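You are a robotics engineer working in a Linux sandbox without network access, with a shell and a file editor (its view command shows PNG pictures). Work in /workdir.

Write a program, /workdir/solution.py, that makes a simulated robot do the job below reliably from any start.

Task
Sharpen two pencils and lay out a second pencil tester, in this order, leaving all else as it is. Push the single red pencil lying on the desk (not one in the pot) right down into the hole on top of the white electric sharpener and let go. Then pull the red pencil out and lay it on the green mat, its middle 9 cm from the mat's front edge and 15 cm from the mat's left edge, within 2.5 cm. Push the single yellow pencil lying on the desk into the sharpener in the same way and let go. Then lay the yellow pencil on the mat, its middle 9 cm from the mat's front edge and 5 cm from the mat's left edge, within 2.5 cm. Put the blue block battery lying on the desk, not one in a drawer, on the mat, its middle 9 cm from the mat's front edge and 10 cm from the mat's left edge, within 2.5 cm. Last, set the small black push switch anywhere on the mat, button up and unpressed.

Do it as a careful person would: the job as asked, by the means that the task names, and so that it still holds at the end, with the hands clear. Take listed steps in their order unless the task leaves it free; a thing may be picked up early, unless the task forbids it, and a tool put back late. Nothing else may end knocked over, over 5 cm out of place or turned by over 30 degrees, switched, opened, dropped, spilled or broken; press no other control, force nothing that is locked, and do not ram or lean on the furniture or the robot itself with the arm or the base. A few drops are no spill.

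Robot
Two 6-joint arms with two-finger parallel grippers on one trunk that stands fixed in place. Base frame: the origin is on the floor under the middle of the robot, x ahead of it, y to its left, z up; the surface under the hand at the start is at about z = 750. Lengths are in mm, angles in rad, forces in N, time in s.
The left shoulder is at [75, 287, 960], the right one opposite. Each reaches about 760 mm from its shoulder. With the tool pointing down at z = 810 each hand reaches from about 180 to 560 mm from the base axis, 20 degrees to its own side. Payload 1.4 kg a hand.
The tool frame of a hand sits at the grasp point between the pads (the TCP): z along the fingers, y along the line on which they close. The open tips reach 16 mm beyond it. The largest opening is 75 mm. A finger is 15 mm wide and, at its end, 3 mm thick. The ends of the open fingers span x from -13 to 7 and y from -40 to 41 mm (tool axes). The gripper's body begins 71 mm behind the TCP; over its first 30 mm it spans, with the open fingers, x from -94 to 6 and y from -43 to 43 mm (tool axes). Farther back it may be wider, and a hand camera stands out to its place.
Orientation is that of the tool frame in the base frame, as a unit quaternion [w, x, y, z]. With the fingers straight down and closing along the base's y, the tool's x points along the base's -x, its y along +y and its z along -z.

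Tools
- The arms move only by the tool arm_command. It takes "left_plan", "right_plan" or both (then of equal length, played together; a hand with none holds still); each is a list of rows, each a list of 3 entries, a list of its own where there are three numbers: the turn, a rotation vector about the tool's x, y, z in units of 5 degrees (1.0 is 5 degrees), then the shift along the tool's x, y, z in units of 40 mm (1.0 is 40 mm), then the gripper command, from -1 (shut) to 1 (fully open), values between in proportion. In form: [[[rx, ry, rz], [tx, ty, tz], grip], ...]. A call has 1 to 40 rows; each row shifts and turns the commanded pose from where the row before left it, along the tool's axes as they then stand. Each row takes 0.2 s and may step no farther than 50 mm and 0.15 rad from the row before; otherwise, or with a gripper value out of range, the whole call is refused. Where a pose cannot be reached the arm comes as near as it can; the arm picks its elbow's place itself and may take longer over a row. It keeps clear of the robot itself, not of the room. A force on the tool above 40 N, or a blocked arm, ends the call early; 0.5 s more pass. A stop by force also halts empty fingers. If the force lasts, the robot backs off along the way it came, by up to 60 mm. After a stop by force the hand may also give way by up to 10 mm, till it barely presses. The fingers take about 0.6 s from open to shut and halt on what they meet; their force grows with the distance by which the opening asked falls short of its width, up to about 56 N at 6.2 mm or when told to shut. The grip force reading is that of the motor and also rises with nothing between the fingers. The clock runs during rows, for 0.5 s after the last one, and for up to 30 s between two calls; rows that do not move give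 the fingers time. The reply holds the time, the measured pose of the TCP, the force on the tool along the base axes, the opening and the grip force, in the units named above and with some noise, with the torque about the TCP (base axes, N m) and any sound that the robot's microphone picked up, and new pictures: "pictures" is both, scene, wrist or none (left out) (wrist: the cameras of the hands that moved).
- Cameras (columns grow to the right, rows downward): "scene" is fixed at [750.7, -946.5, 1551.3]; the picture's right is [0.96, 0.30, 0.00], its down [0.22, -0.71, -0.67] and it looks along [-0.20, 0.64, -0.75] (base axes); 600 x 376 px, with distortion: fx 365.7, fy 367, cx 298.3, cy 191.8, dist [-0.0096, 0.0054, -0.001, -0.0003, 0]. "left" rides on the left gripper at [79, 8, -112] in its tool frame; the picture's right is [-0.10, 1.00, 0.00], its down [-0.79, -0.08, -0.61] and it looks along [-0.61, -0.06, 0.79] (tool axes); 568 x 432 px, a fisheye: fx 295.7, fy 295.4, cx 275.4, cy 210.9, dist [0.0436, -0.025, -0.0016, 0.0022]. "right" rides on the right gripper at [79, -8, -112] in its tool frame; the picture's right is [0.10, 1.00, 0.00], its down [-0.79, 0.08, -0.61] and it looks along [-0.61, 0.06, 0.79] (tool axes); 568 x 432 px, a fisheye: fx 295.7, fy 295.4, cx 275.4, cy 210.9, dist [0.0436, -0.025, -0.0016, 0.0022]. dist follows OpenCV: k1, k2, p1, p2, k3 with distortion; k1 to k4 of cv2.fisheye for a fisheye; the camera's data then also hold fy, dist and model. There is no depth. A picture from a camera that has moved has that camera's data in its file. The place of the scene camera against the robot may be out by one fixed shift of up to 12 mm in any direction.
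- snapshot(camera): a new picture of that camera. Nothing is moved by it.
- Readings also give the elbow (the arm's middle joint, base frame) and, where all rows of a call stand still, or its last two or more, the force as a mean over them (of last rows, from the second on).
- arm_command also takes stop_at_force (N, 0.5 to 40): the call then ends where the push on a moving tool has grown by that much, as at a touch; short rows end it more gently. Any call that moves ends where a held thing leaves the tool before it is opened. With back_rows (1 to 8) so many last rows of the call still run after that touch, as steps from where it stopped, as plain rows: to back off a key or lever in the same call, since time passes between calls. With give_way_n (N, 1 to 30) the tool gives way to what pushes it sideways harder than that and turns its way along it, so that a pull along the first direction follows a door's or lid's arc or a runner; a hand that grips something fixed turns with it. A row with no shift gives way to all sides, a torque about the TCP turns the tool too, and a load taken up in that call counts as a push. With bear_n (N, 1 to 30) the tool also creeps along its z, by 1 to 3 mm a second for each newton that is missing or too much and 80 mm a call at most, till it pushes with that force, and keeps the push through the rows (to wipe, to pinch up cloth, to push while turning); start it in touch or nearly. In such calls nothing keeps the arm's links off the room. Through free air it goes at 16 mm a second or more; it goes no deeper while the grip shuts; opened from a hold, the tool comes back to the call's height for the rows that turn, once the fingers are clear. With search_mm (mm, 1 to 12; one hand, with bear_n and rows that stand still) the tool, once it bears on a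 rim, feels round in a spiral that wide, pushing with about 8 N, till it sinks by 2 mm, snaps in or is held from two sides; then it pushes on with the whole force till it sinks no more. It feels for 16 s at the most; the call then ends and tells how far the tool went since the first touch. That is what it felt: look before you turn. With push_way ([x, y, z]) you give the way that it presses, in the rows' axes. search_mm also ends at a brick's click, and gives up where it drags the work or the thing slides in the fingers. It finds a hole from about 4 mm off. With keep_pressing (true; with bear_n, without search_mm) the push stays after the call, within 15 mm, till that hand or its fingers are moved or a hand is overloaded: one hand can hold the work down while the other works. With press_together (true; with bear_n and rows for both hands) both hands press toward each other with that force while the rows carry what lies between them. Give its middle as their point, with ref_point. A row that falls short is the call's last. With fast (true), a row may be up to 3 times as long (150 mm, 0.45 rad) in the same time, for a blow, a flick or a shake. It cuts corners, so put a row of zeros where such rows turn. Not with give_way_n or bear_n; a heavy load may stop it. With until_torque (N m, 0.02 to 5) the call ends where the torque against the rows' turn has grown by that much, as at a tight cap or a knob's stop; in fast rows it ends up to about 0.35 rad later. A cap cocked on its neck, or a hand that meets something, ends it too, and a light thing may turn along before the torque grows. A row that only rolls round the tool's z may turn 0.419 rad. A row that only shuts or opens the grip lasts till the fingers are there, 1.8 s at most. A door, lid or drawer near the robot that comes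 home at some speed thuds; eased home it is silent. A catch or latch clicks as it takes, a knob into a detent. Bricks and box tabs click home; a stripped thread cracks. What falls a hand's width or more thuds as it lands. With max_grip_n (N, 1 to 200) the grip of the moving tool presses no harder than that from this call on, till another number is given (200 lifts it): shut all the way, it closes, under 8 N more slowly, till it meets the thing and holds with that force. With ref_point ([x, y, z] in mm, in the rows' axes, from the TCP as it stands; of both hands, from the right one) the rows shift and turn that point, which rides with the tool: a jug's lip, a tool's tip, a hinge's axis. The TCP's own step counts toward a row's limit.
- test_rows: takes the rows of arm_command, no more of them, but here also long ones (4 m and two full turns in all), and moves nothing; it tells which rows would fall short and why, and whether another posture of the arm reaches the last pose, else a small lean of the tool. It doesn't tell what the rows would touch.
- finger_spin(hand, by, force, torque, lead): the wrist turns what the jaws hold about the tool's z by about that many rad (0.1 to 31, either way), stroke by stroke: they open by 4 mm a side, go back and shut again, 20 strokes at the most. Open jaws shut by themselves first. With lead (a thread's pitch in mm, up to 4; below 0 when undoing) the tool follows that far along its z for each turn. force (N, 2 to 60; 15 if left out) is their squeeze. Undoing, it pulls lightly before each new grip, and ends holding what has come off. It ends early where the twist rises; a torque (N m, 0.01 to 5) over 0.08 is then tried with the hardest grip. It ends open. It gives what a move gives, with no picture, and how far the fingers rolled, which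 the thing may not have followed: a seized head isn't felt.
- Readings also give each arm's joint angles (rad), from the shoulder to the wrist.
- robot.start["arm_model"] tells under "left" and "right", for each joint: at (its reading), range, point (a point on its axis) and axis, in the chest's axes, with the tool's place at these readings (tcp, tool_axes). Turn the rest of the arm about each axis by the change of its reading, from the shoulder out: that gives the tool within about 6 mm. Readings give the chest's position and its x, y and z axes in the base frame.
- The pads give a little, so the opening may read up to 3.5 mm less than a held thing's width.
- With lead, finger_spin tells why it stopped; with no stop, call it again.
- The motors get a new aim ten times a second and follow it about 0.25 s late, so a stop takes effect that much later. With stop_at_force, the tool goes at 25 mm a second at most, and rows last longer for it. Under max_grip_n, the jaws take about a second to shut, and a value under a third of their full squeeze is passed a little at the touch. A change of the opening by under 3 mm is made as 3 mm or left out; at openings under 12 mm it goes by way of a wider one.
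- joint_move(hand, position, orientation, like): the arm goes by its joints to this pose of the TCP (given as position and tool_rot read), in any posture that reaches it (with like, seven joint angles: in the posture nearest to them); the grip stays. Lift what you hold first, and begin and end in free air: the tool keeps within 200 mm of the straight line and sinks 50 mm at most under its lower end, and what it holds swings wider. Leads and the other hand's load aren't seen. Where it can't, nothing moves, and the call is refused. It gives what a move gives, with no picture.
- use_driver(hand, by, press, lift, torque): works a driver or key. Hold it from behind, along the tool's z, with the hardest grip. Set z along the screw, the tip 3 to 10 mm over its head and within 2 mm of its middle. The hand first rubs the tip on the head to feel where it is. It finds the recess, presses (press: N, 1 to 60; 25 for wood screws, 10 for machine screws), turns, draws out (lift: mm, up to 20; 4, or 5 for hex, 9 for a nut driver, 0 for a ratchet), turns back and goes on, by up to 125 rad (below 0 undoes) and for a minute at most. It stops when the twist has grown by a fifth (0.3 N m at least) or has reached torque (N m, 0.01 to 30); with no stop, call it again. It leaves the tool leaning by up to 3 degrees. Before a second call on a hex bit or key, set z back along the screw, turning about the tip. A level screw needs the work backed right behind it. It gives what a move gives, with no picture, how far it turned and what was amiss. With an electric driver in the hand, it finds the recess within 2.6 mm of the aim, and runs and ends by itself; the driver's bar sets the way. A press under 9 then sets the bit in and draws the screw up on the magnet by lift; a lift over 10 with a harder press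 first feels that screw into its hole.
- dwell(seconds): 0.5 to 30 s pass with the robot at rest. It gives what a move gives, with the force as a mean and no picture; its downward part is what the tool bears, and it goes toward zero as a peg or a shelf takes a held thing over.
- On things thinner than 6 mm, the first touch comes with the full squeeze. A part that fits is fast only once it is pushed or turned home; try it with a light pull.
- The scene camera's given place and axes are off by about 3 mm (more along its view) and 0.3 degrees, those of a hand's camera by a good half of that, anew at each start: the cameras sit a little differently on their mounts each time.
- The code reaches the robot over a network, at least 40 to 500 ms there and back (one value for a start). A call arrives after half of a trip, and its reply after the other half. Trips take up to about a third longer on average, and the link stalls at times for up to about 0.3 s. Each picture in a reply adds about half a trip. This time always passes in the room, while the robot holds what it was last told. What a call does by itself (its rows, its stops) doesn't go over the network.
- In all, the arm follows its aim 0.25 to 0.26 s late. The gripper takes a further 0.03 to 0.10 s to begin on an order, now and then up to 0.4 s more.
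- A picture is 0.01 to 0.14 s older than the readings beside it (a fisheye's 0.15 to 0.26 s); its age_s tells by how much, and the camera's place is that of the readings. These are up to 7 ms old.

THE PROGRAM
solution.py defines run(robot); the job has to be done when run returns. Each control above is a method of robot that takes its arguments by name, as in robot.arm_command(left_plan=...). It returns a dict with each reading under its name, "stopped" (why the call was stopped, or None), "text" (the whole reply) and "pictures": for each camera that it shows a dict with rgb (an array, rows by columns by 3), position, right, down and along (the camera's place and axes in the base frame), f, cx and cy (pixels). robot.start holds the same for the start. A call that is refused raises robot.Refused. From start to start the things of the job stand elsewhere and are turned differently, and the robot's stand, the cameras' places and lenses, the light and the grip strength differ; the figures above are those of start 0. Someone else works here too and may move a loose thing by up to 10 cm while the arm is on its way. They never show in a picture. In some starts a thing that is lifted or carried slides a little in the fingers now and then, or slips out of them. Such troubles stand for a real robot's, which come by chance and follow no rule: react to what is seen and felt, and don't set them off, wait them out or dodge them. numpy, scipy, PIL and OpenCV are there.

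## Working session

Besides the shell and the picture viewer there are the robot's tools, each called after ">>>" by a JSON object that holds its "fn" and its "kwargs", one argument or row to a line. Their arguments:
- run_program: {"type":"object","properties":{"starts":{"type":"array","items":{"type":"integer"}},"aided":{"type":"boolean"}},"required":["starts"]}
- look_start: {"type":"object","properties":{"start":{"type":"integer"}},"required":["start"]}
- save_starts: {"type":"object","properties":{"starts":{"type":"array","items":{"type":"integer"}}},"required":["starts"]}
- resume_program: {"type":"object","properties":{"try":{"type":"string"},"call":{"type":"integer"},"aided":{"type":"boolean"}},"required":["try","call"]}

Start 0 reads:
time: 0.0
left_position: [258.6, 84.6, 1001.4]
left_tool_rot: [-0.001, 0.003, 1.0, -0.004]
left_wrist_force: [-0.1, -0.4, 0.4]
left_torque: [0.01, -0.03, -0.04]
left_gripper_width: 74.9
left_finger_force: 0.0
left_joint angles: [0.723, 0.199, 0.0, 1.522, 1.417, 1.564, 0.717]
left_elbow: [113.9, 251.8, 1218.9]
right_position: [316.2, -236.7, 1001.4]
right_tool_rot: [0.003, 0.001, 1.0, 0.003]
right_wrist_force: [0.0, 0.5, -0.9]
right_torque: [0.0, 0.0, 0.01]
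right_gripper_width: 74.9
right_finger_force: 0.1
right_joint angles: [0.206, 0.127, 0.0, 1.602, 1.405, 1.566, 0.208]
right_elbow: [113.0, -289.1, 1222.1]
chest position: [-0.1, -0.0, 960.1]
chest axes: [[1.0, -0.0002, 0.0], [0.0002, 1.0, 0.0], [0.0, 0.0, 1.0]]
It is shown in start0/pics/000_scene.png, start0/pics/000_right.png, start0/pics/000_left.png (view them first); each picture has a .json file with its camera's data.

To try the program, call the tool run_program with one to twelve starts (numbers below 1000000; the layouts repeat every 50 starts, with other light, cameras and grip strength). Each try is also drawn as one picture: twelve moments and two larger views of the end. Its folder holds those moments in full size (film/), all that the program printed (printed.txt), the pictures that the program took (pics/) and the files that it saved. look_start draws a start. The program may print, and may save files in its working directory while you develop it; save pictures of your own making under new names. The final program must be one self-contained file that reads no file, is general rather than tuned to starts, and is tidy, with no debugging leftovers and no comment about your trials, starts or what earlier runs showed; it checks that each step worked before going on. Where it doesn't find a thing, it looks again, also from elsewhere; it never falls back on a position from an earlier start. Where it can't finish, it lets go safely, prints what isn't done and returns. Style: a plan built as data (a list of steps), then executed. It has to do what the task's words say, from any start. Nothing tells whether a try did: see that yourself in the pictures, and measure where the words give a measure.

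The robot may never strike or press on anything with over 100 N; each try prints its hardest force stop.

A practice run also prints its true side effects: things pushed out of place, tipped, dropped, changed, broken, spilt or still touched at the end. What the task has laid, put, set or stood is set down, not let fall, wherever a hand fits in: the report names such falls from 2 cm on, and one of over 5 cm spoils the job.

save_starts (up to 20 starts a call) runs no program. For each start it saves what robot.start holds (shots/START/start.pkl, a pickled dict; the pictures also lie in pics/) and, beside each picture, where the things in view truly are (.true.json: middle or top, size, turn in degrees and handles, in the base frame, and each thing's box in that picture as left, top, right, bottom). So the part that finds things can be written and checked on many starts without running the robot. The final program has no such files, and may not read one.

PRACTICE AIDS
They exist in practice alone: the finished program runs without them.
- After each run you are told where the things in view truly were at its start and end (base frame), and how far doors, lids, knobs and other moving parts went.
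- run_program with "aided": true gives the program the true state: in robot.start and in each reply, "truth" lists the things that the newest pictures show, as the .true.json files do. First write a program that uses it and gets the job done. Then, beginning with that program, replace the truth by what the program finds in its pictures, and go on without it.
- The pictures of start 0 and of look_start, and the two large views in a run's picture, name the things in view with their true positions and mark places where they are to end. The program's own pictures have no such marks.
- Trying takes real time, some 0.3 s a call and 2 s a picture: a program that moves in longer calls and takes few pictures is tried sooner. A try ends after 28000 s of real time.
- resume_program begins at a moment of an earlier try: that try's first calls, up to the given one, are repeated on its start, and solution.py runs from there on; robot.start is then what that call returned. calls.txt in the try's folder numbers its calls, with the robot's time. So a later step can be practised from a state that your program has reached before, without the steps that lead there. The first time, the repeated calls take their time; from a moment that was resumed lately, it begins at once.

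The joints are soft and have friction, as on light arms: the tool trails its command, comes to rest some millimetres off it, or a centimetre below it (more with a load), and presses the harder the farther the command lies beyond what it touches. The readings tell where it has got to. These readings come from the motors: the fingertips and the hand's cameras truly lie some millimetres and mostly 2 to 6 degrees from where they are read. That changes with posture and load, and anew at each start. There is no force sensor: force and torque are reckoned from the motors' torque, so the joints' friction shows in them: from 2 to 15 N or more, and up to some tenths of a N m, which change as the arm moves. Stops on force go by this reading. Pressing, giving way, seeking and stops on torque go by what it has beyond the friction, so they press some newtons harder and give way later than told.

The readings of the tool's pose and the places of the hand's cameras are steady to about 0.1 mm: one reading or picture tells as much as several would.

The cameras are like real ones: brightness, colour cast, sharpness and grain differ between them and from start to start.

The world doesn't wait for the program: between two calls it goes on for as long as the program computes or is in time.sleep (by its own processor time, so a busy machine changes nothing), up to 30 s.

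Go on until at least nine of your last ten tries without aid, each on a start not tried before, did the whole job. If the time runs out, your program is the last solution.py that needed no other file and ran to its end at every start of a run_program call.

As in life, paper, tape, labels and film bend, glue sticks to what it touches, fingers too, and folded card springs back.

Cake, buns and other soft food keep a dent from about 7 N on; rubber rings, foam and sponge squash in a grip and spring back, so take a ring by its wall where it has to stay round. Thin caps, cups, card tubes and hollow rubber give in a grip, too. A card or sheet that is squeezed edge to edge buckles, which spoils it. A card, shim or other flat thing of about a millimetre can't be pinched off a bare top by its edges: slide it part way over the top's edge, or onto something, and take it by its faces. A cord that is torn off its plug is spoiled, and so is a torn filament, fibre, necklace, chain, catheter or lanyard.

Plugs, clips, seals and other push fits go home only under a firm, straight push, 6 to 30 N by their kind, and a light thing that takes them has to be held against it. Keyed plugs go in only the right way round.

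```bash
cd /workdir && ls -laR . | head -50 && cat start0/pics/*.json && nproc && free -g && python3 -c "import cv2, scipy, numpy; print(cv2.__version__, scipy.__version__, numpy.__version__)"
```

```text
.:
total 16
drwxr-xr-x  4 agent agent 4096 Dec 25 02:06 .
drwxr-xr-x 22 root  root  4096 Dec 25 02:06 ..
drwxr-xr-x  2 agent agent 4096 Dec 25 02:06 pics
drwxr-xr-x  3 agent agent 4096 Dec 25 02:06 start0

./pics:
total 8
drwxr-xr-x 2 agent agent 4096 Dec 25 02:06 .
drwxr-xr-x 4 agent agent 4096 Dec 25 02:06 ..

./start0:
total 12
drwxr-xr-x 3 agent agent 4096 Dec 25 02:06 .
drwxr-xr-x 4 agent agent 4096 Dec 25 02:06 ..
drwxr-xr-x 2 agent agent 4096 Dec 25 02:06 pics

./start0/pics:
total 1096
drwxr-xr-x 2 agent agent   4096 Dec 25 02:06 .
drwxr-xr-x 3 agent agent   4096 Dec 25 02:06 ..
-rw-r--r-- 1 agent agent    273 Jan  1  1970 000_left.json
-rw-r--r-- 1 agent agent 351824 Jan  1  1970 000_left.png
-rw-r--r-- 1 agent agent    273 Jan  1  1970 000_right.json
-rw-r--r-- 1 agent agent 400200 Jan  1  1970 000_right.png
-rw-r--r-- 1 agent agent    275 Jan  1  1970 000_scene.json
-rw-r--r-- 1 agent agent 345435 Jan  1  1970 000_scene.png
{"position": [181.0, 93.6, 1114.7], "right": [0.1031, 0.9946, -0.0081], "down": [0.7876, -0.0768, 0.6113], "along": [0.6075, -0.0694, -0.7913], "f": 295.7, "cx": 275.4, "cy": 210.9, "fy": 295.4, "dist": [0.0436, -0.025, -0.0016, 0.0022], "model": "fisheye", "age_s": 0.161}{"position": [236.2, -245.3, 1113.5], "right": [-0.0944, 0.9955, 0.0064], "down": [0.7842, 0.0704, 0.6166], "along": [0.6134, 0.0632, -0.7873], "f": 295.7, "cx": 275.4, "cy": 210.9, "fy": 295.4, "dist": [0.0436, -0.025, -0.0016, 0.0022], "model": "fisheye", "age_s": 0.232}{"position": [750.7, -946.5, 1551.3], "right": [0.9554, 0.2955, 0.0], "down": [0.2206, -0.7135, -0.6651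], "along": [-0.1965, 0.6354, -0.7468], "f": 365.7, "cx": 298.3, "cy": 191.8, "fy": 367.0, "dist": [-0.0096, 0.0054, -0.001, -0.0003, 0], "model": "radial", "age_s": 0.071}2
               total        used        free      shared  buff/cache   available
Mem:               3           0           3           0           0           3
Swap:              0           0           0
4.12.0 1.16.1 2.3.5
```

View /workdir/start0/pics/000_scene.png

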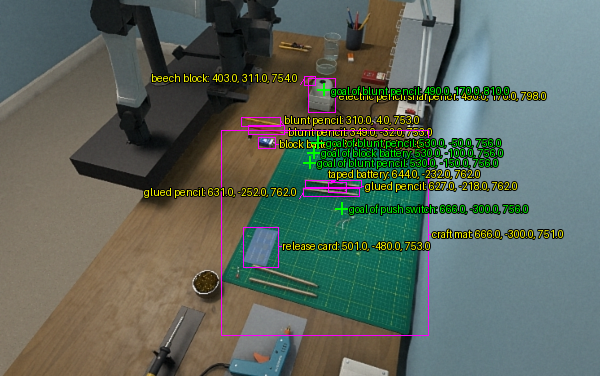

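View /workdir/start0/pics/000_right.png

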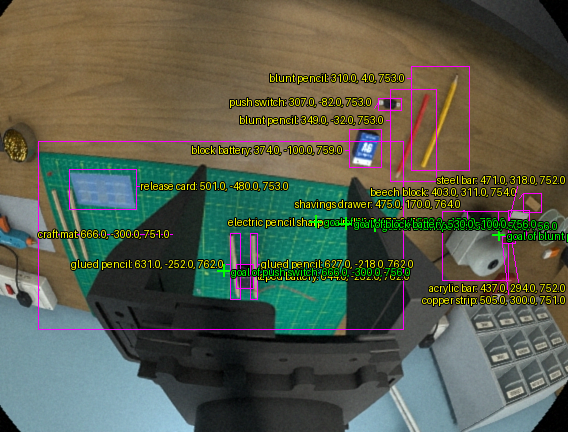

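View /workdir/start0/pics/000_left.png

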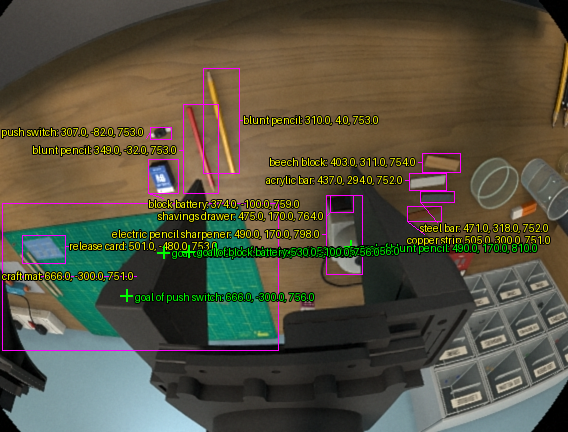

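>>> {"fn": "save_starts", "kwargs": {
  "starts": [0,1,2,3,4,5,6,7,8,9,10,11,12,13,14,15,16,17,18,19]
}}

```text
shots/0: start.pkl, pics/000_scene.true.json, pics/000_right.true.json, pics/000_left.true.json
shots/1: start.pkl, pics/000_scene.true.json, pics/000_right.true.json, pics/000_left.true.json
shots/2: start.pkl, pics/000_scene.true.json, pics/000_right.true.json, pics/000_left.true.json
shots/3: start.pkl, pics/000_scene.true.json, pics/000_right.true.json, pics/000_left.true.json
shots/4: start.pkl, pics/000_scene.true.json, pics/000_right.true.json, pics/000_left.true.json
shots/5: start.pkl, pics/000_scene.true.json, pics/000_right.true.json, pics/000_left.true.json
shots/6: start.pkl, pics/000_scene.true.json, pics/000_right.true.json, pics/000_left.true.json
shots/7: start.pkl, pics/000_scene.true.json, pics/000_right.true.json, pics/000_left.true.json
shots/8: start.pkl, pics/000_scene.true.json, pics/000_right.true.json, pics/000_left.true.json
shots/9: start.pkl, pics/000_scene.true.json, pics/000_right.true.json, pics/000_left.true.json
shots/10: start.pkl, pics/000_scene.true.json, pics/000_right.true.json, pics/000_left.true.json
shots/11: start.pkl, pics/000_scene.true.json, pics/000_right.true.json, pics/000_left.true.json
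shots/12: start.pkl, pics/000_scene.true.json, pics/000_right.true.json, pics/000_left.true.json
shots/13: start.pkl, pics/000_scene.true.json, pics/000_right.true.json, pics/000_left.true.json
shots/14: start.pkl, pics/000_scene.true.json, pics/000_right.true.json, pics/000_left.true.json
shots/15: start.pkl, pics/000_scene.true.json, pics/000_right.true.json, pics/000_left.true.json
shots/16: start.pkl, pics/000_scene.true.json, pics/000_right.true.json, pics/000_left.true.json
shots/17: start.pkl, pics/000_scene.true.json, pics/000_right.true.json, pics/000_left.true.json
shots/18: start.pkl, pics/000_scene.true.json, pics/000_right.true.json, pics/000_left.true.json
shots/19: start.pkl, pics/000_scene.true.json, pics/000_right.true.json, pics/000_left.true.json
```

```bash
cd /workdir && ls shots/0 shots/0/pics && cat shots/0/pics/000_scene.true.json | head -c 6000; echo; python3 -c "
import pickle
d=pickle.load(open('shots/0/start.pkl','rb'))
for k,v in d.items():
    if k=='pictures':
        for c,p in v.items(): print(c,{a:(b if a!='rgb' else b.shape) for a,b in p.items()})
    else: print(k,repr(v)[:3000])
"
```

```text
shots/0:
pics
start.pkl

shots/0/pics:
000_left.json
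000_left.png
000_left.true.json
000_right.json
000_right.png
000_right.true.json
000_scene.json
000_scene.png
000_scene.true.json
{"time_s": 0.0, "things": [{"name": "blunt pencil", "centre": [349.0, -32.0, 753.0], "size": [138.0, 8.0, 7.0], "yaw": 0.0, "tilt": 0, "foot_top_z": [750.0, 757.0], "box": [248, 125, 284, 134]}, {"name": "sharpener hole", "top": [490.0, 170.0, 810.0], "size": [9.0, 9.0], "yaw": -90.0}, {"name": "craft mat", "centre": [666.0, -300.0, 751.0], "size": [600.0, 450.0, 3.0], "yaw": -90.0, "tilt": 0, "foot_top_z": [750.0, 753.0], "box": [221, 130, 428, 335]}, {"name": "blunt pencil", "centre": [310.0, 4.0, 753.0], "size": [150.0, 8.0, 7.0], "yaw": 180.0, "tilt": 0, "foot_top_z": [750.0, 757.0], "box": [241, 117, 280, 126]}, {"name": "block battery", "centre": [374.0, -100.0, 759.0], "size": [26.0, 18.0, 49.0], "yaw": -90.0, "tilt": 90, "foot_top_z": [750.0, 767.0], "box": [258, 137, 275, 148]}, {"name": "push switch", "centre": [307.0, -82.0, 753.0], "size": [31.0, 13.0, 6.0], "yaw": -83.0, "tilt": 0, "foot_top_z": [750.0, 756.0]}, {"name": "electric pencil sharpener", "centre": [490.0, 170.0, 798.0], "size": [76.0, 80.0, 97.0], "yaw": -90.0, "tilt": 0, "foot_top_z": [750.0, 847.0], "box": [308, 78, 335, 112]}, {"name": "shavings drawer", "centre": [475.0, 170.0, 764.0], "handles": [[441.0, 170.0, 772.0]], "moves": "slides", "axis": [-1.0, 0.0, 0.0], "now": 0.0, "shut_open": [0.0, 48.0]}, {"name": "beech block", "centre": [403.0, 311.0, 754.0], "size": [60.0, 18.0, 9.0], "yaw": -103.0, "tilt": 0, "foot_top_z": [750.0, 759.0], "box": [304, 76, 315, 85]}, {"name": "acrylic bar", "centre": [437.0, 294.0, 752.0], "size": [60.0, 16.0, 5.0], "yaw": -88.0, "tilt": 0, "foot_top_z": [750.0, 755.0]}, {"name": "glued pencil", "centre": [627.0, -218.0, 762.0], "size":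 [168.0, 8.0, 7.0], "yaw": 9.0, "tilt": 90, "foot_top_z": [758.0, 766.0], "box": [305, 180, 361, 187]}, {"name": "glued pencil", "centre": [631.0, -252.0, 762.0], "size": [165.0, 8.0, 7.0], "yaw": 9.0, "tilt": 90, "foot_top_z": [758.0, 766.0], "box": [303, 188, 359, 196]}, {"name": "release card", "centre": [501.0, -480.0, 753.0], "size": [110.0, 60.0, 1.0], "yaw": -87.0, "tilt": 0, "foot_top_z": [753.0, 754.0], "box": [243, 227, 278, 267]}, {"name": "steel bar", "centre": [471.0, 318.0, 752.0], "size": [60.0, 14.0, 5.0], "yaw": -96.0, "tilt": 0, "foot_top_z": [750.0, 755.0]}, {"name": "taped battery", "centre": [644.0, -232.0, 762.0], "size": [27.0, 18.0, 49.0], "yaw": -81.0, "tilt": 90, "foot_top_z": [753.0, 771.0], "box": [328, 182, 346, 192]}, {"name": "copper strip", "centre": [505.0, 300.0, 751.0], "size": [60.0, 16.0, 3.0], "yaw": -81.0, "tilt": 0, "foot_top_z": [750.0, 753.0]}]}
stopped None
text 'time: 0.0\nleft_position: [258.6, 84.6, 1001.4]\nleft_tool_rot: [-0.001, 0.003, 1.0, -0.004]\nleft_wrist_force: [-0.1, -0.4, 0.4]\nleft_torque: [0.01, -0.03, -0.04]\nleft_gripper_width: 74.9\nleft_finger_force: 0.0\nleft_joint angles: [0.723, 0.199, 0.0, 1.522, 1.417, 1.564, 0.717]\nleft_elbow: [113.9, 251.8, 1218.9]\nright_position: [316.2, -236.7, 1001.4]\nright_tool_rot: [0.003, 0.001, 1.0, 0.003]\nright_wrist_force: [0.0, 0.5, -0.9]\nright_torque: [0.0, 0.0, 0.01]\nright_gripper_width: 74.9\nright_finger_force: 0.1\nright_joint angles: [0.206, 0.127, 0.0, 1.602, 1.405, 1.566, 0.208]\nright_elbow: [113.0, -289.1, 1222.1]\nchest position: [-0.1, -0.0, 960.1]\nchest axes: [[1.0, -0.0002, 0.0], [0.0002, 1.0, 0.0], [0.0, 0.0, 1.0]]'
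time 0.0
left_position [258.6, 84.6, 1001.4]
left_tool_rot [-0.001, 0.003, 1.0, -0.004]
left_wrist_force [-0.1, -0.4, 0.4]
left_torque [0.01, -0.03, -0.04]
left_gripper_width 74.9
left_finger_force 0.0
left_joint angles [0.723, 0.199, 0.0, 1.522, 1.417, 1.564, 0.717]
left_elbow [113.9, 251.8, 1218.9]
right_position [316.2, -236.7, 1001.4]
right_tool_rot [0.003, 0.001, 1.0, 0.003]
right_wrist_force [0.0, 0.5, -0.9]
right_torque [0.0, 0.0, 0.01]
right_gripper_width 74.9
right_finger_force 0.1
right_joint angles [0.206, 0.127, 0.0, 1.602, 1.405, 1.566, 0.208]
right_elbow [113.0, -289.1, 1222.1]
chest position [-0.1, -0.0, 960.1]
chest axes [[1.0, -0.0002, 0.0], [0.0002, 1.0, 0.0], [0.0, 0.0, 1.0]]
scene {'position': array([ 750.7, -946.5, 1551.3]), 'right': array([0.9554, 0.2955, 0.    ]), 'down': array([ 0.2206, -0.7135, -0.6651]), 'along': array([-0.1965,  0.6354, -0.7468]), 'f': 365.7, 'cx': 298.3, 'cy': 191.8, 'fy': 367.0, 'dist': array([-0.0096,  0.0054, -0.001 , -0.0003,  0.    ]), 'model': 'radial', 'age_s': 0.071, 'rgb': (376, 600, 3)}
right {'position': array([ 236.2, -245.3, 1113.5]), 'right': array([-0.0944,  0.9955,  0.0064]), 'down': array([0.7842, 0.0704, 0.6166]), 'along': array([ 0.6134,  0.0632, -0.7873]), 'f': 295.7, 'cx': 275.4, 'cy': 210.9, 'fy': 295.4, 'dist': array([ 0.0436, -0.025 , -0.0016,  0.0022]), 'model': 'fisheye', 'age_s': 0.232, 'rgb': (432, 568, 3)}
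left {'position': array([ 181. ,   93.6, 1114.7]), 'right': array([ 0.1031,  0.9946, -0.0081]), 'down': array([ 0.7876, -0.0768,  0.6113]), 'along': array([ 0.6075, -0.0694, -0.7913]), 'f': 295.7, 'cx': 275.4, 'cy': 210.9, 'fy': 295.4, 'dist': array([ 0.0436, -0.025 , -0.0016,  0.0022]), 'model': 'fisheye', 'age_s': 0.161, 'rgb': (432, 568, 3)}
arm_model {'left': {'at': [0.72257, 0.19897, 0.0, 1.52158, 1.41651, 1.56347, 0.71803], 'range': [[-2.58309, 3.01942], [-1.53589, 2.05949], [0.0, 0.0], [0.03491, 3.05433], [-1.53589, 1.53589], [0.03491, 3.10669], [-2.05949, 2.05949]], 'point': [[60.0, 300.0, -40.9], [75.0, 286.8, 0.0], [75.0, 286.8, 0.0], [114.1, 252.3, 258.8], [302.6, 86.1, 281.6], [332.5, 59.8, 207.7], [302.8, 85.6, 172.3]], 'axis': [[0.0, 0.0, -1.0], [0.6613, 0.7502, 0.0], [0.0, 0.0, 0.0], [0.6613, 0.7502, 0.0], [0.6613, 0.7502, 0.0], [0.7502, -0.6612, 0.0044], [0.0016, 0.0085, 1.0]], 'slides': [False, False, False, False, False, False, False], 'tcp': [258.6, 84.7, 41.3], 'tool_axes': [[-1.0, 0.0045, 0.0015], [0.0045, 1.0, -0.0085], [-0.0016, -0.0085, -1.0]]}, 'right': {'at': [0.20508, 0.12828, 0.0, 1.60239, 1.40429, 1.56556, 0.20735], 'range': [[-2.58309, 3.01942], [-1.53589, 2.05949], [0.0, 0.0], [0.03491, 3.05433], [-1.53589, 1.53589], [0.03491, 3.10669], [-2.05949, 2.05949]], 'point': [[60.0, -300.0, -40.9], [79.6, -295.9, 0.0], [79.6, -295.9, 0.0], [112.6, -289.0, 261.8], [358.8, -237.8, 282.1], [397.9, -229.7, 208.3], [359.5, -237.5, 172.8]], 'axis': [[0.0, 0.0, 1.0], [-0.2037, 0.979, 0.0], [0.0, 0.0, 0.0], [-0.2037, 0.979, 0.0], [-0.2037, 0.979, 0.0], [-0.979, -0.2037, -0.0066], [0.0054, 0.0065, -1.0]], 'slides': [False, False, False, False, False, False, False], 'tcp': [316.2, -236.5, 41.5], 'tool_axes': [[-1.0, 0.0022, -0.0054], [0.0021, 1.0, 0.0065], [0.0054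, 0.0065, -1.0]]}}
```

>>> {"fn": "save_starts", "kwargs": {
  "starts": [20,21,22,23,24,25,26,27,28,29,30,31,32,33,34,35,36,37,38,39]
}}

```text
shots/20: start.pkl, pics/000_scene.true.json, pics/000_right.true.json, pics/000_left.true.json
shots/21: start.pkl, pics/000_scene.true.json, pics/000_right.true.json, pics/000_left.true.json
shots/22: start.pkl, pics/000_scene.true.json, pics/000_right.true.json, pics/000_left.true.json
shots/23: start.pkl, pics/000_scene.true.json, pics/000_right.true.json, pics/000_left.true.json
shots/24: start.pkl, pics/000_scene.true.json, pics/000_right.true.json, pics/000_left.true.json
shots/25: start.pkl, pics/000_scene.true.json, pics/000_right.true.json, pics/000_left.true.json
shots/26: start.pkl, pics/000_scene.true.json, pics/000_right.true.json, pics/000_left.true.json
shots/27: start.pkl, pics/000_scene.true.json, pics/000_right.true.json, pics/000_left.true.json
shots/28: start.pkl, pics/000_scene.true.json, pics/000_right.true.json, pics/000_left.true.json
shots/29: start.pkl, pics/000_scene.true.json, pics/000_right.true.json, pics/000_left.true.json
shots/30: start.pkl, pics/000_scene.true.json, pics/000_right.true.json, pics/000_left.true.json
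shots/31: start.pkl, pics/000_scene.true.json, pics/000_right.true.json, pics/000_left.true.json
shots/32: start.pkl, pics/000_scene.true.json, pics/000_right.true.json, pics/000_left.true.json
shots/33: start.pkl, pics/000_scene.true.json, pics/000_right.true.json, pics/000_left.true.json
shots/34: start.pkl, pics/000_scene.true.json, pics/000_right.true.json, pics/000_left.true.json
shots/35: start.pkl, pics/000_scene.true.json, pics/000_right.true.json, pics/000_left.true.json
shots/36: start.pkl, pics/000_scene.true.json, pics/000_right.true.json, pics/000_left.true.json
shots/37: start.pkl, pics/000_scene.true.json, pics/000_right.true.json, pics/000_left.true.json
shots/38: start.pkl, pics/000_scene.true.json, pics/000_right.true.json, pics/000_left.true.json
shots/39: start.pkl, pics/000_scene.true.json, pics/000_right.true.json, pics/000_left.true.json
```

```bash
cd /workdir && mkdir -p dev && cat > dev/tab.py <<'E'
import json,glob,pickle,sys,os
for s in range(50):
    if not os.path.exists(f'shots/{s}'): continue
    T={}
    for c in ['scene','left','right']:
        for t in json.load(open(f'shots/{s}/pics/000_{c}.true.json'))['things']:
            T[(t['name'],tuple(t.get('centre',t.get('top'))))]=t
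    d=pickle.load(open(f'shots/{s}/start.pkl','rb'))
    print('==',s,d['left_position'],d['right_position'],d['pictures']['scene']['position'],d['chest position'])
    for k,t in sorted(T.items()):
        if k[0] in('blunt pencil','sharpener hole','craft mat','block battery','push switch','electric pencil sharpener'):
            print('   ',k[0][:14],k[1],t.get('size'),t.get('yaw'),t.get('tilt'))
E
python3 dev/tab.py | head -170
```

```text
== 0 [258.6, 84.6, 1001.4] [316.2, -236.7, 1001.4] [ 750.7 -946.5 1551.3] [-0.1, -0.0, 960.1]
    block battery (374.0, -100.0, 759.0) [26.0, 18.0, 49.0] -90.0 90
    blunt pencil (310.0, 4.0, 753.0) [150.0, 8.0, 7.0] 180.0 0
    blunt pencil (349.0, -32.0, 753.0) [138.0, 8.0, 7.0] 0.0 0
    craft mat (666.0, -300.0, 751.0) [600.0, 450.0, 3.0] -90.0 0
    electric penci (490.0, 170.0, 798.0) [76.0, 80.0, 97.0] -90.0 0
    push switch (307.0, -82.0, 753.0) [31.0, 13.0, 6.0] -83.0 0
    sharpener hole (490.0, 170.0, 810.0) [9.0, 9.0] -90.0 None
== 1 [295.5, 151.9, 1029.7] [258.9, -88.7, 1001.5] [ 726.5 -673.  1727.5] [-0.2, -0.0, 959.9]
    block battery (374.0, 0.0, 759.0) [26.0, 18.0, 49.0] -90.0 90
    blunt pencil (301.0, 87.0, 753.0) [138.0, 8.0, 7.0] 0.0 0
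    blunt pencil (339.0, 115.0, 753.0) [150.0, 8.0, 7.0] 180.0 0
    craft mat (666.0, -200.0, 751.0) [600.0, 450.0, 3.0] -90.0 0
    electric penci (490.0, 270.0, 798.0) [76.0, 80.0, 97.0] -90.0 0
    push switch (217.0, -20.0, 753.0) [31.0, 13.0, 6.0] 62.0 0
    sharpener hole (490.0, 270.0, 810.0) [9.0, 9.0] -90.0 None
== 2 [300.4, 394.9, 998.9] [324.8, -314.5, 1001.1] [ 967.7  -28.  1769.5] [0.1, 0.0, 959.9]
    block battery (406.0, -123.0, 759.0) [26.0, 18.0, 49.0] -135.0 90
    blunt pencil (414.0, -67.0, 753.0) [138.0, 8.0, 7.0] -45.0 0
    blunt pencil (453.0, 1.0, 753.0) [150.0, 8.0, 7.0] 135.0 0
    craft mat (471.0, -471.0, 751.0) [600.0, 450.0, 3.0] -135.0 0
    push switch (262.0, 50.0, 753.0) [31.0, 13.0, 6.0] 108.0 0
    sharpener hole (679.0, -14.0, 810.0) [9.0, 9.0] -135.0 None
== 3 [272.5, 28.2, 1002.5] [330.1, -216.0, 1001.7] [ 713.  -878.1 1676.8] [-0.1, 0.0, 960.1]
    block battery (374.0, -150.0, 759.0) [26.0, 18.0, 49.0] -90.0 90
    blunt pencil (340.0, -10.0, 753.0) [150.0, 8.0, 7.0] 180.0 0
    blunt pencil (341.0, -104.0, 753.0) [138.0, 8.0, 7.0] 0.0 0
    craft mat (666.0, -350.0, 751.0) [600.0, 450.0, 3.0] -90.0 0
    electric penci (490.0, 120.0, 798.0) [76.0, 80.0, 97.0] -90.0 0
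    push switch (246.0, -152.0, 753.0) [31.0, 13.0, 6.0] 139.0 0
    sharpener hole (490.0, 120.0, 810.0) [9.0, 9.0] -90.0 None
== 4 [271.9, 32.6, 1002.4] [282.9, -274.3, 1000.9] [ 111.7 -941.  1512.7] [-0.1, 0.0, 960.1]
    block battery (424.0, -150.0, 759.0) [26.0, 18.0, 49.0] -90.0 90
    blunt pencil (391.0, -79.0, 753.0) [150.0, 8.0, 7.0] 180.0 0
    blunt pencil (398.0, -110.0, 753.0) [138.0, 8.0, 7.0] 0.0 0
    craft mat (716.0, -350.0, 751.0) [600.0, 450.0, 3.0] -90.0 0
    electric penci (540.0, 120.0, 798.0) [76.0, 80.0, 97.0] -90.0 0
    push switch (286.0, -215.0, 753.0) [31.0, 13.0, 6.0] -44.0 0
    sharpener hole (540.0, 120.0, 810.0) [9.0, 9.0] -90.0 None
== 5 [265.9, 66.6, 1001.5] [306.7, -247.0, 1001.3] [ 694.  -792.6 1716.9] [0.0, 0.1, 960.1]
    block battery (374.0, -100.0, 759.0) [26.0, 18.0, 49.0] -90.0 90
    blunt pencil (318.0, -58.0, 753.0) [138.0, 8.0, 7.0] 0.0 0
    blunt pencil (346.0, 4.0, 753.0) [150.0, 8.0, 7.0] 180.0 0
    craft mat (666.0, -300.0, 751.0) [600.0, 450.0, 3.0] -90.0 0
    electric penci (490.0, 170.0, 798.0) [76.0, 80.0, 97.0] -90.0 0
    push switch (240.0, -236.0, 753.0) [31.0, 13.0, 6.0] -1.0 0
    sharpener hole (490.0, 170.0, 810.0) [9.0, 9.0] -90.0 None
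== 6 [264.3, 65.7, 1002.5] [292.7, -156.9, 1000.5] [  -59.9 -1249.8  1578.3] [0.0, -0.0, 960.2]
    block battery (374.0, -100.0, 759.0) [26.0, 18.0, 49.0] -90.0 90
    blunt pencil (360.0, -49.0, 753.0) [138.0, 8.0, 7.0] 0.0 0
    blunt pencil (362.0, 46.0, 753.0) [150.0, 8.0, 7.0] 180.0 0
    craft mat (666.0, -300.0, 751.0) [600.0, 450.0, 3.0] -90.0 0
    electric penci (490.0, 170.0, 798.0) [76.0, 80.0, 97.0] -90.0 0
    push switch (338.0, -214.0, 753.0) [31.0, 13.0, 6.0] 104.0 0
    sharpener hole (490.0, 170.0, 810.0) [9.0, 9.0] -90.0 None
== 7 [272.2, 35.2, 1002.2] [326.1, -220.8, 1001.3] [ 695.1 -831.4 1737.7] [-0.1, 0.1, 960.1]
    block battery (424.0, -150.0, 759.0) [26.0, 18.0, 49.0] -90.0 90
    blunt pencil (360.0, -62.0, 753.0) [138.0, 8.0, 7.0] 0.0 0
    blunt pencil (406.0, -15.0, 753.0) [150.0, 8.0, 7.0] 180.0 0
    craft mat (716.0, -350.0, 751.0) [600.0, 450.0, 3.0] -90.0 0
    electric penci (540.0, 120.0, 798.0) [76.0, 80.0, 97.0] -90.0 0
    push switch (211.0, -222.0, 753.0) [31.0, 13.0, 6.0] -168.0 0
    sharpener hole (540.0, 120.0, 810.0) [9.0, 9.0] -90.0 None
== 8 [265.6, 64.7, 1000.8] [304.9, -249.9, 1001.0] [-138.4 -869.2 1397.4] [0.1, 0.0, 960.1]
    block battery (374.0, -100.0, 759.0) [26.0, 18.0, 49.0] -90.0 90
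    blunt pencil (310.0, -65.0, 753.0) [138.0, 8.0, 7.0] 0.0 0
    blunt pencil (347.0, 54.0, 753.0) [150.0, 8.0, 7.0] 180.0 0
    craft mat (666.0, -300.0, 751.0) [600.0, 450.0, 3.0] -90.0 0
    electric penci (490.0, 170.0, 798.0) [76.0, 80.0, 97.0] -90.0 0
    push switch (345.0, -216.0, 753.0) [31.0, 13.0, 6.0] 179.0 0
    sharpener hole (490.0, 170.0, 810.0) [9.0, 9.0] -90.0 None
== 9 [300.4, 343.3, 1001.1] [272.0, 0.2, 1002.5] [1267.  -251.5 1421.9] [-0.1, -0.0, 960.0]
    block battery (371.0, 229.0, 759.0) [26.0, 18.0, 49.0] -45.0 90
    block battery (470.0, 590.0, 774.0) [26.0, 18.0, 49.0] -60.0 0
    blunt pencil (251.0, 282.0, 753.0) [150.0, 8.0, 7.0] -135.0 0
    blunt pencil (302.0, 218.0, 753.0) [138.0, 8.0, 7.0] 45.0 0
    craft mat (718.0, 294.0, 751.0) [600.0, 450.0, 3.0] -45.0 0
    electric penci (262.0, 502.0, 798.0) [76.0, 80.0, 97.0] -45.0 0
    push switch (223.0, 60.0, 753.0) [31.0, 13.0, 6.0] -9.0 0
    sharpener hole (262.0, 502.0, 810.0) [9.0, 9.0] -45.0 None
== 10 [267.4, 49.5, 1002.2] [301.1, -141.3, 1001.0] [  586.8 -1046.2  1469. ] [0.1, -0.1, 960.1]
    block battery (374.0, -100.0, 759.0) [26.0, 18.0, 49.0] -90.0 90
    blunt pencil (320.0, 73.0, 753.0) [150.0, 8.0, 7.0] 180.0 0
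    blunt pencil (352.0, -3.0, 753.0) [138.0, 8.0, 7.0] 0.0 0
    craft mat (666.0, -300.0, 751.0) [600.0, 450.0, 3.0] -90.0 0
    electric penci (490.0, 170.0, 798.0) [76.0, 80.0, 97.0] -90.0 0
    push switch (272.0, -60.0, 753.0) [31.0, 13.0, 6.0] 74.0 0
    sharpener hole (490.0, 170.0, 810.0) [9.0, 9.0] -90.0 None
== 11 [263.3, 75.0, 1000.8] [278.9, -182.5, 1001.2] [ 647.4 -876.9 1668.8] [-0.1, -0.1, 960.0]
    block battery (424.0, -100.0, 759.0) [26.0, 18.0, 49.0] -90.0 90
    blunt pencil (376.0, -59.0, 753.0) [138.0, 8.0, 7.0] 0.0 0
    blunt pencil (400.0, 33.0, 753.0) [150.0, 8.0, 7.0] 180.0 0
    craft mat (716.0, -300.0, 751.0) [600.0, 450.0, 3.0] -90.0 0
    electric penci (540.0, 170.0, 798.0) [76.0, 80.0, 97.0] -90.0 0
    push switch (248.0, -109.0, 753.0) [31.0, 13.0, 6.0] 107.0 0
    sharpener hole (540.0, 170.0, 810.0) [9.0, 9.0] -90.0 None
== 12 [270.2, 41.7, 1002.0] [320.9, -228.2, 1001.5] [  553.9 -1269.7  1825.1] [-0.2, -0.1, 960.2]
    block battery (374.0, -150.0, 759.0) [26.0, 18.0, 49.0] -90.0 90
    blunt pencil (328.0, -99.0, 753.0) [138.0, 8.0, 7.0] 0.0 0
    blunt pencil (355.0, -29.0, 753.0) [150.0, 8.0, 7.0] 180.0 0
    craft mat (666.0, -350.0, 751.0) [600.0, 450.0, 3.0] -90.0 0
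    electric penci (490.0, 120.0, 798.0) [76.0, 80.0, 97.0] -90.0 0
    push switch (348.0, -231.0, 753.0) [31.0, 13.0, 6.0] -145.0 0
    sharpener hole (490.0, 120.0, 810.0) [9.0, 9.0] -90.0 None
== 13 [269.1, 33.7, 1003.3] [304.3, -248.9, 1001.0] [ 171.5  949.4 1579.4] [0.0, -0.1, 960.0]
    block battery (374.0, -100.0, 759.0) [26.0, 18.0, 49.0] -90.0 90
    blunt pencil (302.0, -152.0, 753.0) [138.0, 8.0, 7.0] 0.0 0
    blunt pencil (348.0, 14.0, 753.0) [150.0, 8.0, 7.0] 180.0 0
    craft mat (666.0, -300.0, 751.0) [600.0, 450.0, 3.0] -90.0 0
    electric penci (490.0, 170.0, 798.0) [76.0, 80.0, 97.0] -90.0 0
    push switch (362.0, -191.0, 753.0) [31.0, 13.0, 6.0] 174.0 0
    sharpener hole (490.0, 170.0, 810.0) [9.0, 9.0] -90.0 None
== 14 [263.6, 65.9, 1001.9] [303.6, -135.4, 1001.5] [  624.8 -1175.9  1854.7] [0.1, -0.2, 960.1]
    block battery (374.0, -100.0, 759.0) [26.0, 18.0, 49.0] -90.0 90
    blunt pencil (335.0, 78.0, 753.0) [150.0, 8.0, 7.0] 180.0 0
    blunt pencil (357.0, -1.0, 753.0) [138.0, 8.0, 7.0] 0.0 0
    craft mat (666.0, -300.0, 751.0) [600.0, 450.0, 3.0] -90.0 0
    electric penci (490.0, 170.0, 798.0) [76.0, 80.0, 97.0] -90.0 0
    push switch (211.0, 35.0, 753.0) [31.0, 13.0, 6.0] 19.0 0
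    sharpener hole (490.0, 170.0, 810.0) [9.0, 9.0] -90.0 None
== 15 [248.7, 110.5, 1032.5] [309.6, -125.1, 1001.2] [  189.8 -1290.4  1618.2] [-0.2, 0.2, 960.0]
    block battery (374.0, -50.0, 759.0) [26.0, 18.0, 49.0] -90.0 90
    blunt pencil (310.0, 71.0, 753.0) [150.0, 8.0, 7.0] 180.0 0
    blunt pencil (336.0, 39.0, 753.0) [138.0, 8.0, 7.0] 0.0 0
    craft mat (666.0, -250.0, 751.0) [600.0, 450.0, 3.0] -90.0 0
    electric penci (490.0, 220.0, 798.0) [76.0, 80.0, 97.0] -90.0 0
    push switch (358.0, -6.0, 753.0) [31.0, 13.0, 6.0] -64.0 0
    sharpener hole (490.0, 220.0, 810.0) [9.0, 9.0] -90.0 None
== 16 [264.2, 72.0, 1001.8] [301.9, -151.6, 1004.5] [ 577.  -934.  1627.6] [-0.1, 0.1, 960.0]
    block battery (374.0, -100.0, 759.0) [26.0, 18.0, 49.0] -90.0 90
    blunt pencil (304.0, -9.0, 753.0) [138.0, 8.0, 7.0] 0.0 0
    blunt pencil (347.0, 20.0, 753.0) [150.0, 8.0, 7.0] 180.0 0
    craft mat (666.0, -300.0, 751.0) [600.0, 450.0, 3.0] -90.0 0
    electric penci (490.0, 170.0, 798.0) [76.0, 80.0, 97.0] -90.0 0
    push switch (195.0, -137.0, 753.0) [31.0, 13.0, 6.0] -72.0 0
    sharpener hole (490.0, 170.0, 810.0) [9.0, 9.0] -90.0 None
== 17 [270.6, 37.8, 1001.6] [274.7, -283.7, 1000.8] [ 840.7  533.1 1878.9] [0.1, -0.1, 959.9]
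    block battery (406.0, -123.0, 759.0) [26.0, 18.0, 49.0] -135.0 90
    blunt pencil (421.0, -83.0, 753.0) [138.0, 8.0, 7.0] -45.0 0
    blunt pencil (470.0, 13.0, 753.0) [150.0, 8.0, 7.0] 135.0 0
    craft mat (471.0, -471.0, 751.0) [600.0, 450.0, 3.0] -135.0 0
    push switch (305.0, 69.0, 753.0) [31.0, 13.0, 6.0] -1.0 0
    sharpener hole (679.0, -14.0, 810.0) [9.0, 9.0] -135.0 None
== 18 [250.2, 107.0, 1030.4] [289.7, -163.1, 1001.1] [  622.  -1008.9  1449.2] [-0.1, 0.4, 960.0]
    block battery (374.0, -50.0, 759.0) [26.0, 18.0, 49.0] -90.0 90
    blunt pencil (318.0, 94.0, 753.0) [150.0, 8.0, 7.0] 180.0 0
    blunt pencil (341.0, -13.0, 753.0) [138.0, 8.0, 7.0] 0.0 0
    craft mat (666.0, -250.0, 751.0) [600.0, 450.0, 3.0] -90.0 0
    electric penci (490.0, 220.0, 798.0) [76.0, 80.0, 97.0] -90.0 0
    push switch (349.0, 65.0, 753.0) [31.0, 13.0, 6.0] -15.0 0
    sharpener hole (490.0, 220.0, 810.0) [9.0, 9.0] -90.0 None
== 19 [308.4, 126.1, 1001.9] [310.6, -124.3, 1001.6] [ 208.3 -987.4 1433.9] [-0.1, -0.1, 960.1]
    block battery (424.0, -50.0, 759.0) [26.0, 18.0, 49.0] -90.0 90
    blunt pencil (354.0, 11.0, 753.0) [138.0, 8.0, 7.0] 0.0 0
    blunt pencil (387.0, 87.0, 753.0) [150.0, 8.0, 7.0] 180.0 0
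    craft mat (716.0, -250.0, 751.0) [600.0, 450.0, 3.0] -90.0 0
    electric penci (540.0, 220.0, 798.0) [76.0, 80.0, 97.0] -90.0 0
    push switch (260.0, -92.0, 753.0) [31.0, 13.0, 6.0] -154.0 0
    sharpener hole (540.0, 220.0, 810.0) [9.0, 9.0] -90.0 None
== 20 [306.7, 127.1, 1001.6] [306.3, -129.3, 1001.3] [ 488.5 -952.3 1538.5] [0.0, -0.0, 960.1]
    block battery (374.0, -50.0, 759.0) [26.0, 18.0, 49.0] -90.0 90
    blunt pencil (312.0, 114.0, 753.0) [150.0, 8.0, 7.0] 180.0 0
    blunt pencil (348.0, 6.0, 753.0) [138.0, 8.0, 7.0] 0.0 0
    craft mat (666.0, -250.0, 751.0) [600.0, 450.0, 3.0] -90.0 0
    electric penci (490.0, 220.0, 798.0) [76.0, 80.0, 97.0] -90.0 0
    push switch (212.0, 16.0, 753.0) [31.0, 13.0, 6.0] -108.0 0
    sharpener hole (490.0, 220.0, 810.0) [9.0, 9.0] -90.0 None
== 21 [266.3, 63.9, 1001.6] [281.3, -178.7, 1001.3] [ 762.5 -917.8 1591.9] [-0.0, -0.2, 960.0]
    block battery (424.0, -100.0, 759.0) [26.0, 18.0, 49.0] -90.0 90
    blunt pencil (397.0, 32.0, 753.0) [150.0, 8.0, 7.0] 180.0 0
```

```bash
cd /workdir && python3 dev/tab.py | tail -n +168 | grep -v "electric penci"
```

```text
== 21 [266.3, 63.9, 1001.6] [281.3, -178.7, 1001.3] [ 762.5 -917.8 1591.9] [-0.0, -0.2, 960.0]
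    block battery (424.0, -100.0, 759.0) [26.0, 18.0, 49.0] -90.0 90
    blunt pencil (397.0, 32.0, 753.0) [150.0, 8.0, 7.0] 180.0 0
    blunt pencil (410.0, -4.0, 753.0) [138.0, 8.0, 7.0] 0.0 0
    craft mat (716.0, -300.0, 751.0) [600.0, 450.0, 3.0] -90.0 0
    push switch (262.0, -106.0, 753.0) [31.0, 13.0, 6.0] -109.0 0
    sharpener hole (540.0, 170.0, 810.0) [9.0, 9.0] -90.0 None
== 22 [269.2, 32.5, 1002.7] [277.4, -183.5, 1032.7] [  728.9 -1111.2  1937.4] [0.1, -0.1, 960.1]
    block battery (374.0, -150.0, 759.0) [26.0, 18.0, 49.0] -90.0 90
    blunt pencil (341.0, -24.0, 753.0) [150.0, 8.0, 7.0] 180.0 0
    blunt pencil (359.0, -55.0, 753.0) [138.0, 8.0, 7.0] 0.0 0
    craft mat (666.0, -350.0, 751.0) [600.0, 450.0, 3.0] -90.0 0
    push switch (258.0, -111.0, 753.0) [31.0, 13.0, 6.0] 51.0 0
    sharpener hole (490.0, 120.0, 810.0) [9.0, 9.0] -90.0 None
== 23 [266.5, 61.4, 1023.2] [289.9, -267.0, 1001.1] [ 825.9 -960.1 1584.1] [-0.0, 0.0, 960.2]
    block battery (424.0, -150.0, 759.0) [26.0, 18.0, 49.0] -90.0 90
    blunt pencil (382.0, -80.0, 753.0) [138.0, 8.0, 7.0] 0.0 0
    blunt pencil (392.0, 18.0, 753.0) [150.0, 8.0, 7.0] 180.0 0
    craft mat (716.0, -350.0, 751.0) [600.0, 450.0, 3.0] -90.0 0
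    push switch (302.0, -217.0, 753.0) [31.0, 13.0, 6.0] -64.0 0
    sharpener hole (540.0, 120.0, 810.0) [9.0, 9.0] -90.0 None
== 24 [306.9, 128.8, 1001.9] [302.8, -138.4, 1001.4] [ 754.  -747.9 1704.8] [0.1, 0.0, 960.1]
    block battery (424.0, -50.0, 759.0) [26.0, 18.0, 49.0] -90.0 90
    blunt pencil (390.0, 76.0, 753.0) [150.0, 8.0, 7.0] 180.0 0
    blunt pencil (391.0, 49.0, 753.0) [138.0, 8.0, 7.0] 0.0 0
    craft mat (716.0, -250.0, 751.0) [600.0, 450.0, 3.0] -90.0 0
    push switch (221.0, -144.0, 753.0) [31.0, 13.0, 6.0] 176.0 0
    sharpener hole (540.0, 220.0, 810.0) [9.0, 9.0] -90.0 None
== 25 [258.5, 89.7, 1001.2] [285.0, -171.2, 1028.7] [  643.8 -1057.9  1437.5] [-0.0, -0.0, 959.8]
    block battery (374.0, -100.0, 759.0) [26.0, 18.0, 49.0] -90.0 90
    blunt pencil (351.0, 10.0, 753.0) [150.0, 8.0, 7.0] 180.0 0
    blunt pencil (353.0, -65.0, 753.0) [138.0, 8.0, 7.0] 0.0 0
    craft mat (666.0, -300.0, 751.0) [600.0, 450.0, 3.0] -90.0 0
    push switch (202.0, -56.0, 753.0) [31.0, 13.0, 6.0] -82.0 0
    sharpener hole (490.0, 170.0, 810.0) [9.0, 9.0] -90.0 None
== 26 [264.1, 61.8, 1002.3] [336.4, -270.2, 1001.7] [  648.5 -1324.1  1684.5] [-0.1, -0.0, 960.0]
    block battery (374.0, -100.0, 759.0) [26.0, 18.0, 49.0] -90.0 90
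    blunt pencil (330.0, -135.0, 753.0) [138.0, 8.0, 7.0] 0.0 0
    blunt pencil (335.0, 18.0, 753.0) [150.0, 8.0, 7.0] 180.0 0
    craft mat (666.0, -300.0, 751.0) [600.0, 450.0, 3.0] -90.0 0
    push switch (300.0, -84.0, 753.0) [31.0, 13.0, 6.0] -16.0 0
    sharpener hole (490.0, 170.0, 810.0) [9.0, 9.0] -90.0 None
== 27 [264.0, 73.0, 1001.5] [321.2, -228.0, 1001.3] [  706.4 -1615.7  1946.1] [0.0, 0.1, 960.1]
    block battery (374.0, -100.0, 759.0) [26.0, 18.0, 49.0] -90.0 90
    blunt pencil (341.0, 4.0, 753.0) [150.0, 8.0, 7.0] 180.0 0
    blunt pencil (351.0, -59.0, 753.0) [138.0, 8.0, 7.0] 0.0 0
    craft mat (666.0, -300.0, 751.0) [600.0, 450.0, 3.0] -90.0 0
    push switch (225.0, -180.0, 753.0) [31.0, 13.0, 6.0] -23.0 0
    sharpener hole (490.0, 170.0, 810.0) [9.0, 9.0] -90.0 None
== 28 [268.3, 43.5, 1002.7] [297.0, -149.5, 1001.5] [  691.4 -1154.9  1883.6] [0.1, -0.0, 960.0]
    block battery (424.0, -100.0, 759.0) [26.0, 18.0, 49.0] -90.0 90
    blunt pencil (379.0, -39.0, 753.0) [138.0, 8.0, 7.0] 0.0 0
    blunt pencil (399.0, 4.0, 753.0) [150.0, 8.0, 7.0] 180.0 0
    craft mat (716.0, -300.0, 751.0) [600.0, 450.0, 3.0] -90.0 0
    push switch (371.0, -174.0, 753.0) [31.0, 13.0, 6.0] -14.0 0
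    sharpener hole (540.0, 170.0, 810.0) [9.0, 9.0] -90.0 None
== 29 [305.0, 132.7, 1001.6] [310.6, -118.3, 1001.1] [  748.9 -1006.7  1440.8] [-0.1, -0.2, 960.1]
    block battery (424.0, -50.0, 759.0) [26.0, 18.0, 49.0] -90.0 90
    blunt pencil (364.0, 9.0, 753.0) [138.0, 8.0, 7.0] 0.0 0
    blunt pencil (387.0, 116.0, 753.0) [150.0, 8.0, 7.0] 180.0 0
    craft mat (716.0, -250.0, 751.0) [600.0, 450.0, 3.0] -90.0 0
    push switch (403.0, -129.0, 753.0) [31.0, 13.0, 6.0] 14.0 0
    sharpener hole (540.0, 220.0, 810.0) [9.0, 9.0] -90.0 None
== 30 [266.0, 65.6, 1001.8] [328.3, -218.7, 1001.4] [ 727.5 -877.2 1659.4] [0.0, 0.2, 960.0]
    block battery (424.0, -100.0, 759.0) [26.0, 18.0, 49.0] -90.0 90
    blunt pencil (356.0, -5.0, 753.0) [138.0, 8.0, 7.0] 0.0 0
    blunt pencil (392.0, 58.0, 753.0) [150.0, 8.0, 7.0] 180.0 0
    craft mat (716.0, -300.0, 751.0) [600.0, 450.0, 3.0] -90.0 0
    push switch (335.0, -133.0, 753.0) [31.0, 13.0, 6.0] 154.0 0
    sharpener hole (540.0, 170.0, 810.0) [9.0, 9.0] -90.0 None
== 31 [263.4, 74.6, 1001.5] [318.2, -232.2, 1001.4] [  684.1 -1033.7  1488.5] [0.2, -0.2, 960.0]
    block battery (424.0, -100.0, 759.0) [26.0, 18.0, 49.0] -90.0 90
    blunt pencil (360.0, 10.0, 753.0) [150.0, 8.0, 7.0] 180.0 0
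    blunt pencil (377.0, -53.0, 753.0) [138.0, 8.0, 7.0] 0.0 0
    craft mat (716.0, -300.0, 751.0) [600.0, 450.0, 3.0] -90.0 0
    push switch (409.0, -213.0, 753.0) [31.0, 13.0, 6.0] -43.0 0
    sharpener hole (540.0, 170.0, 810.0) [9.0, 9.0] -90.0 None
== 32 [271.8, 18.3, 1003.1] [325.8, -266.0, 1001.4] [  753.8 -1691.5  1911.8] [-0.1, 0.0, 959.9]
    block battery (374.0, -150.0, 759.0) [26.0, 18.0, 49.0] -90.0 90
    blunt pencil (322.0, -54.0, 753.0) [138.0, 8.0, 7.0] 0.0 0
    blunt pencil (341.0, 1.0, 753.0) [150.0, 8.0, 7.0] 180.0 0
    craft mat (666.0, -350.0, 751.0) [600.0, 450.0, 3.0] -90.0 0
    push switch (343.0, -198.0, 753.0) [31.0, 13.0, 6.0] -124.0 0
    sharpener hole (490.0, 120.0, 810.0) [9.0, 9.0] -90.0 None
== 33 [267.2, 59.6, 1001.9] [294.7, -261.6, 1001.0] [ 664.   334.1 1703.6] [-0.0, 0.2, 959.9]
    block battery (374.0, -150.0, 759.0) [26.0, 18.0, 49.0] -90.0 90
    blunt pencil (340.0, -181.0, 753.0) [138.0, 8.0, 7.0] 0.0 0
    blunt pencil (344.0, -41.0, 753.0) [150.0, 8.0, 7.0] 180.0 0
    craft mat (666.0, -350.0, 751.0) [600.0, 450.0, 3.0] -90.0 0
    push switch (230.0, -16.0, 753.0) [31.0, 13.0, 6.0] -65.0 0
    sharpener hole (490.0, 120.0, 810.0) [9.0, 9.0] -90.0 None
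== 34 [258.7, 89.7, 1001.5] [305.9, -131.3, 1001.5] [ 285.2 1026.  1544. ] [-0.0, -0.1, 960.1]
    block battery (374.0, -50.0, 759.0) [26.0, 18.0, 49.0] -90.0 90
    blunt pencil (341.0, -82.0, 753.0) [138.0, 8.0, 7.0] 0.0 0
    blunt pencil (364.0, 87.0, 753.0) [150.0, 8.0, 7.0] 180.0 0
    craft mat (666.0, -250.0, 751.0) [600.0, 450.0, 3.0] -90.0 0
    push switch (287.0, -30.0, 753.0) [31.0, 13.0, 6.0] -116.0 0
    sharpener hole (490.0, 220.0, 810.0) [9.0, 9.0] -90.0 None
== 35 [311.0, 118.2, 1002.2] [286.9, -168.1, 1001.3] [ 754.6 -770.2 1697.6] [-0.0, 0.1, 959.9]
    block battery (424.0, -50.0, 759.0) [26.0, 18.0, 49.0] -90.0 90
    blunt pencil (360.0, 2.0, 753.0) [138.0, 8.0, 7.0] 0.0 0
    blunt pencil (394.0, 49.0, 753.0) [150.0, 8.0, 7.0] 180.0 0
    craft mat (716.0, -250.0, 751.0) [600.0, 450.0, 3.0] -90.0 0
    push switch (202.0, -118.0, 753.0) [31.0, 13.0, 6.0] -145.0 0
    sharpener hole (540.0, 220.0, 810.0) [9.0, 9.0] -90.0 None
== 36 [286.1, 170.6, 1027.3] [305.0, -130.7, 1001.0] [ 875.9 -959.9 1399.6] [0.0, 0.0, 959.9]
    block battery (474.0, 0.0, 759.0) [26.0, 18.0, 49.0] -90.0 90
    blunt pencil (407.0, 60.0, 753.0) [138.0, 8.0, 7.0] 0.0 0
    blunt pencil (424.0, 111.0, 753.0) [150.0, 8.0, 7.0] 180.0 0
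    craft mat (766.0, -200.0, 751.0) [600.0, 450.0, 3.0] -90.0 0
    push switch (267.0, -35.0, 753.0) [31.0, 13.0, 6.0] -60.0 0
    sharpener hole (590.0, 270.0, 810.0) [9.0, 9.0] -90.0 None
== 37 [255.6, 93.3, 1001.5] [288.4, -168.8, 1001.4] [  741.9 -1003.9  1501.3] [0.1, 0.0, 960.0]
    block battery (424.0, -100.0, 759.0) [26.0, 18.0, 49.0] -90.0 90
    blunt pencil (361.0, 3.0, 753.0) [150.0, 8.0, 7.0] 180.0 0
    blunt pencil (402.0, -47.0, 753.0) [138.0, 8.0, 7.0] 0.0 0
    craft mat (716.0, -300.0, 751.0) [600.0, 450.0, 3.0] -90.0 0
    push switch (243.0, -122.0, 753.0) [31.0, 13.0, 6.0] -171.0 0
    sharpener hole (540.0, 170.0, 810.0) [9.0, 9.0] -90.0 None
== 38 [271.7, 34.7, 1002.4] [309.9, -243.4, 1001.2] [  499.  -1448.2  1589.6] [-0.1, 0.0, 960.0]
    block battery (374.0, -150.0, 759.0) [26.0, 18.0, 49.0] -90.0 90
    blunt pencil (323.0, -84.0, 753.0) [138.0, 8.0, 7.0] 0.0 0
    blunt pencil (357.0, 25.0, 753.0) [150.0, 8.0, 7.0] 180.0 0
    craft mat (666.0, -350.0, 751.0) [600.0, 450.0, 3.0] -90.0 0
    push switch (205.0, -79.0, 753.0) [31.0, 13.0, 6.0] -137.0 0
    sharpener hole (490.0, 120.0, 810.0) [9.0, 9.0] -90.0 None
== 39 [298.5, 398.7, 997.8] [290.9, -269.5, 1001.4] [ 264.9  470.6 1723.8] [-0.1, 0.0, 960.0]
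    block battery (406.0, -123.0, 759.0) [26.0, 18.0, 49.0] -135.0 90
    blunt pencil (397.0, -42.0, 753.0) [138.0, 8.0, 7.0] -45.0 0
    blunt pencil (472.0, 6.0, 753.0) [150.0, 8.0, 7.0] 135.0 0
    craft mat (471.0, -471.0, 751.0) [600.0, 450.0, 3.0] -135.0 0
    push switch (302.0, 78.0, 753.0) [31.0, 13.0, 6.0] -149.0 0
    sharpener hole (679.0, -14.0, 810.0) [9.0, 9.0] -135.0 None
```

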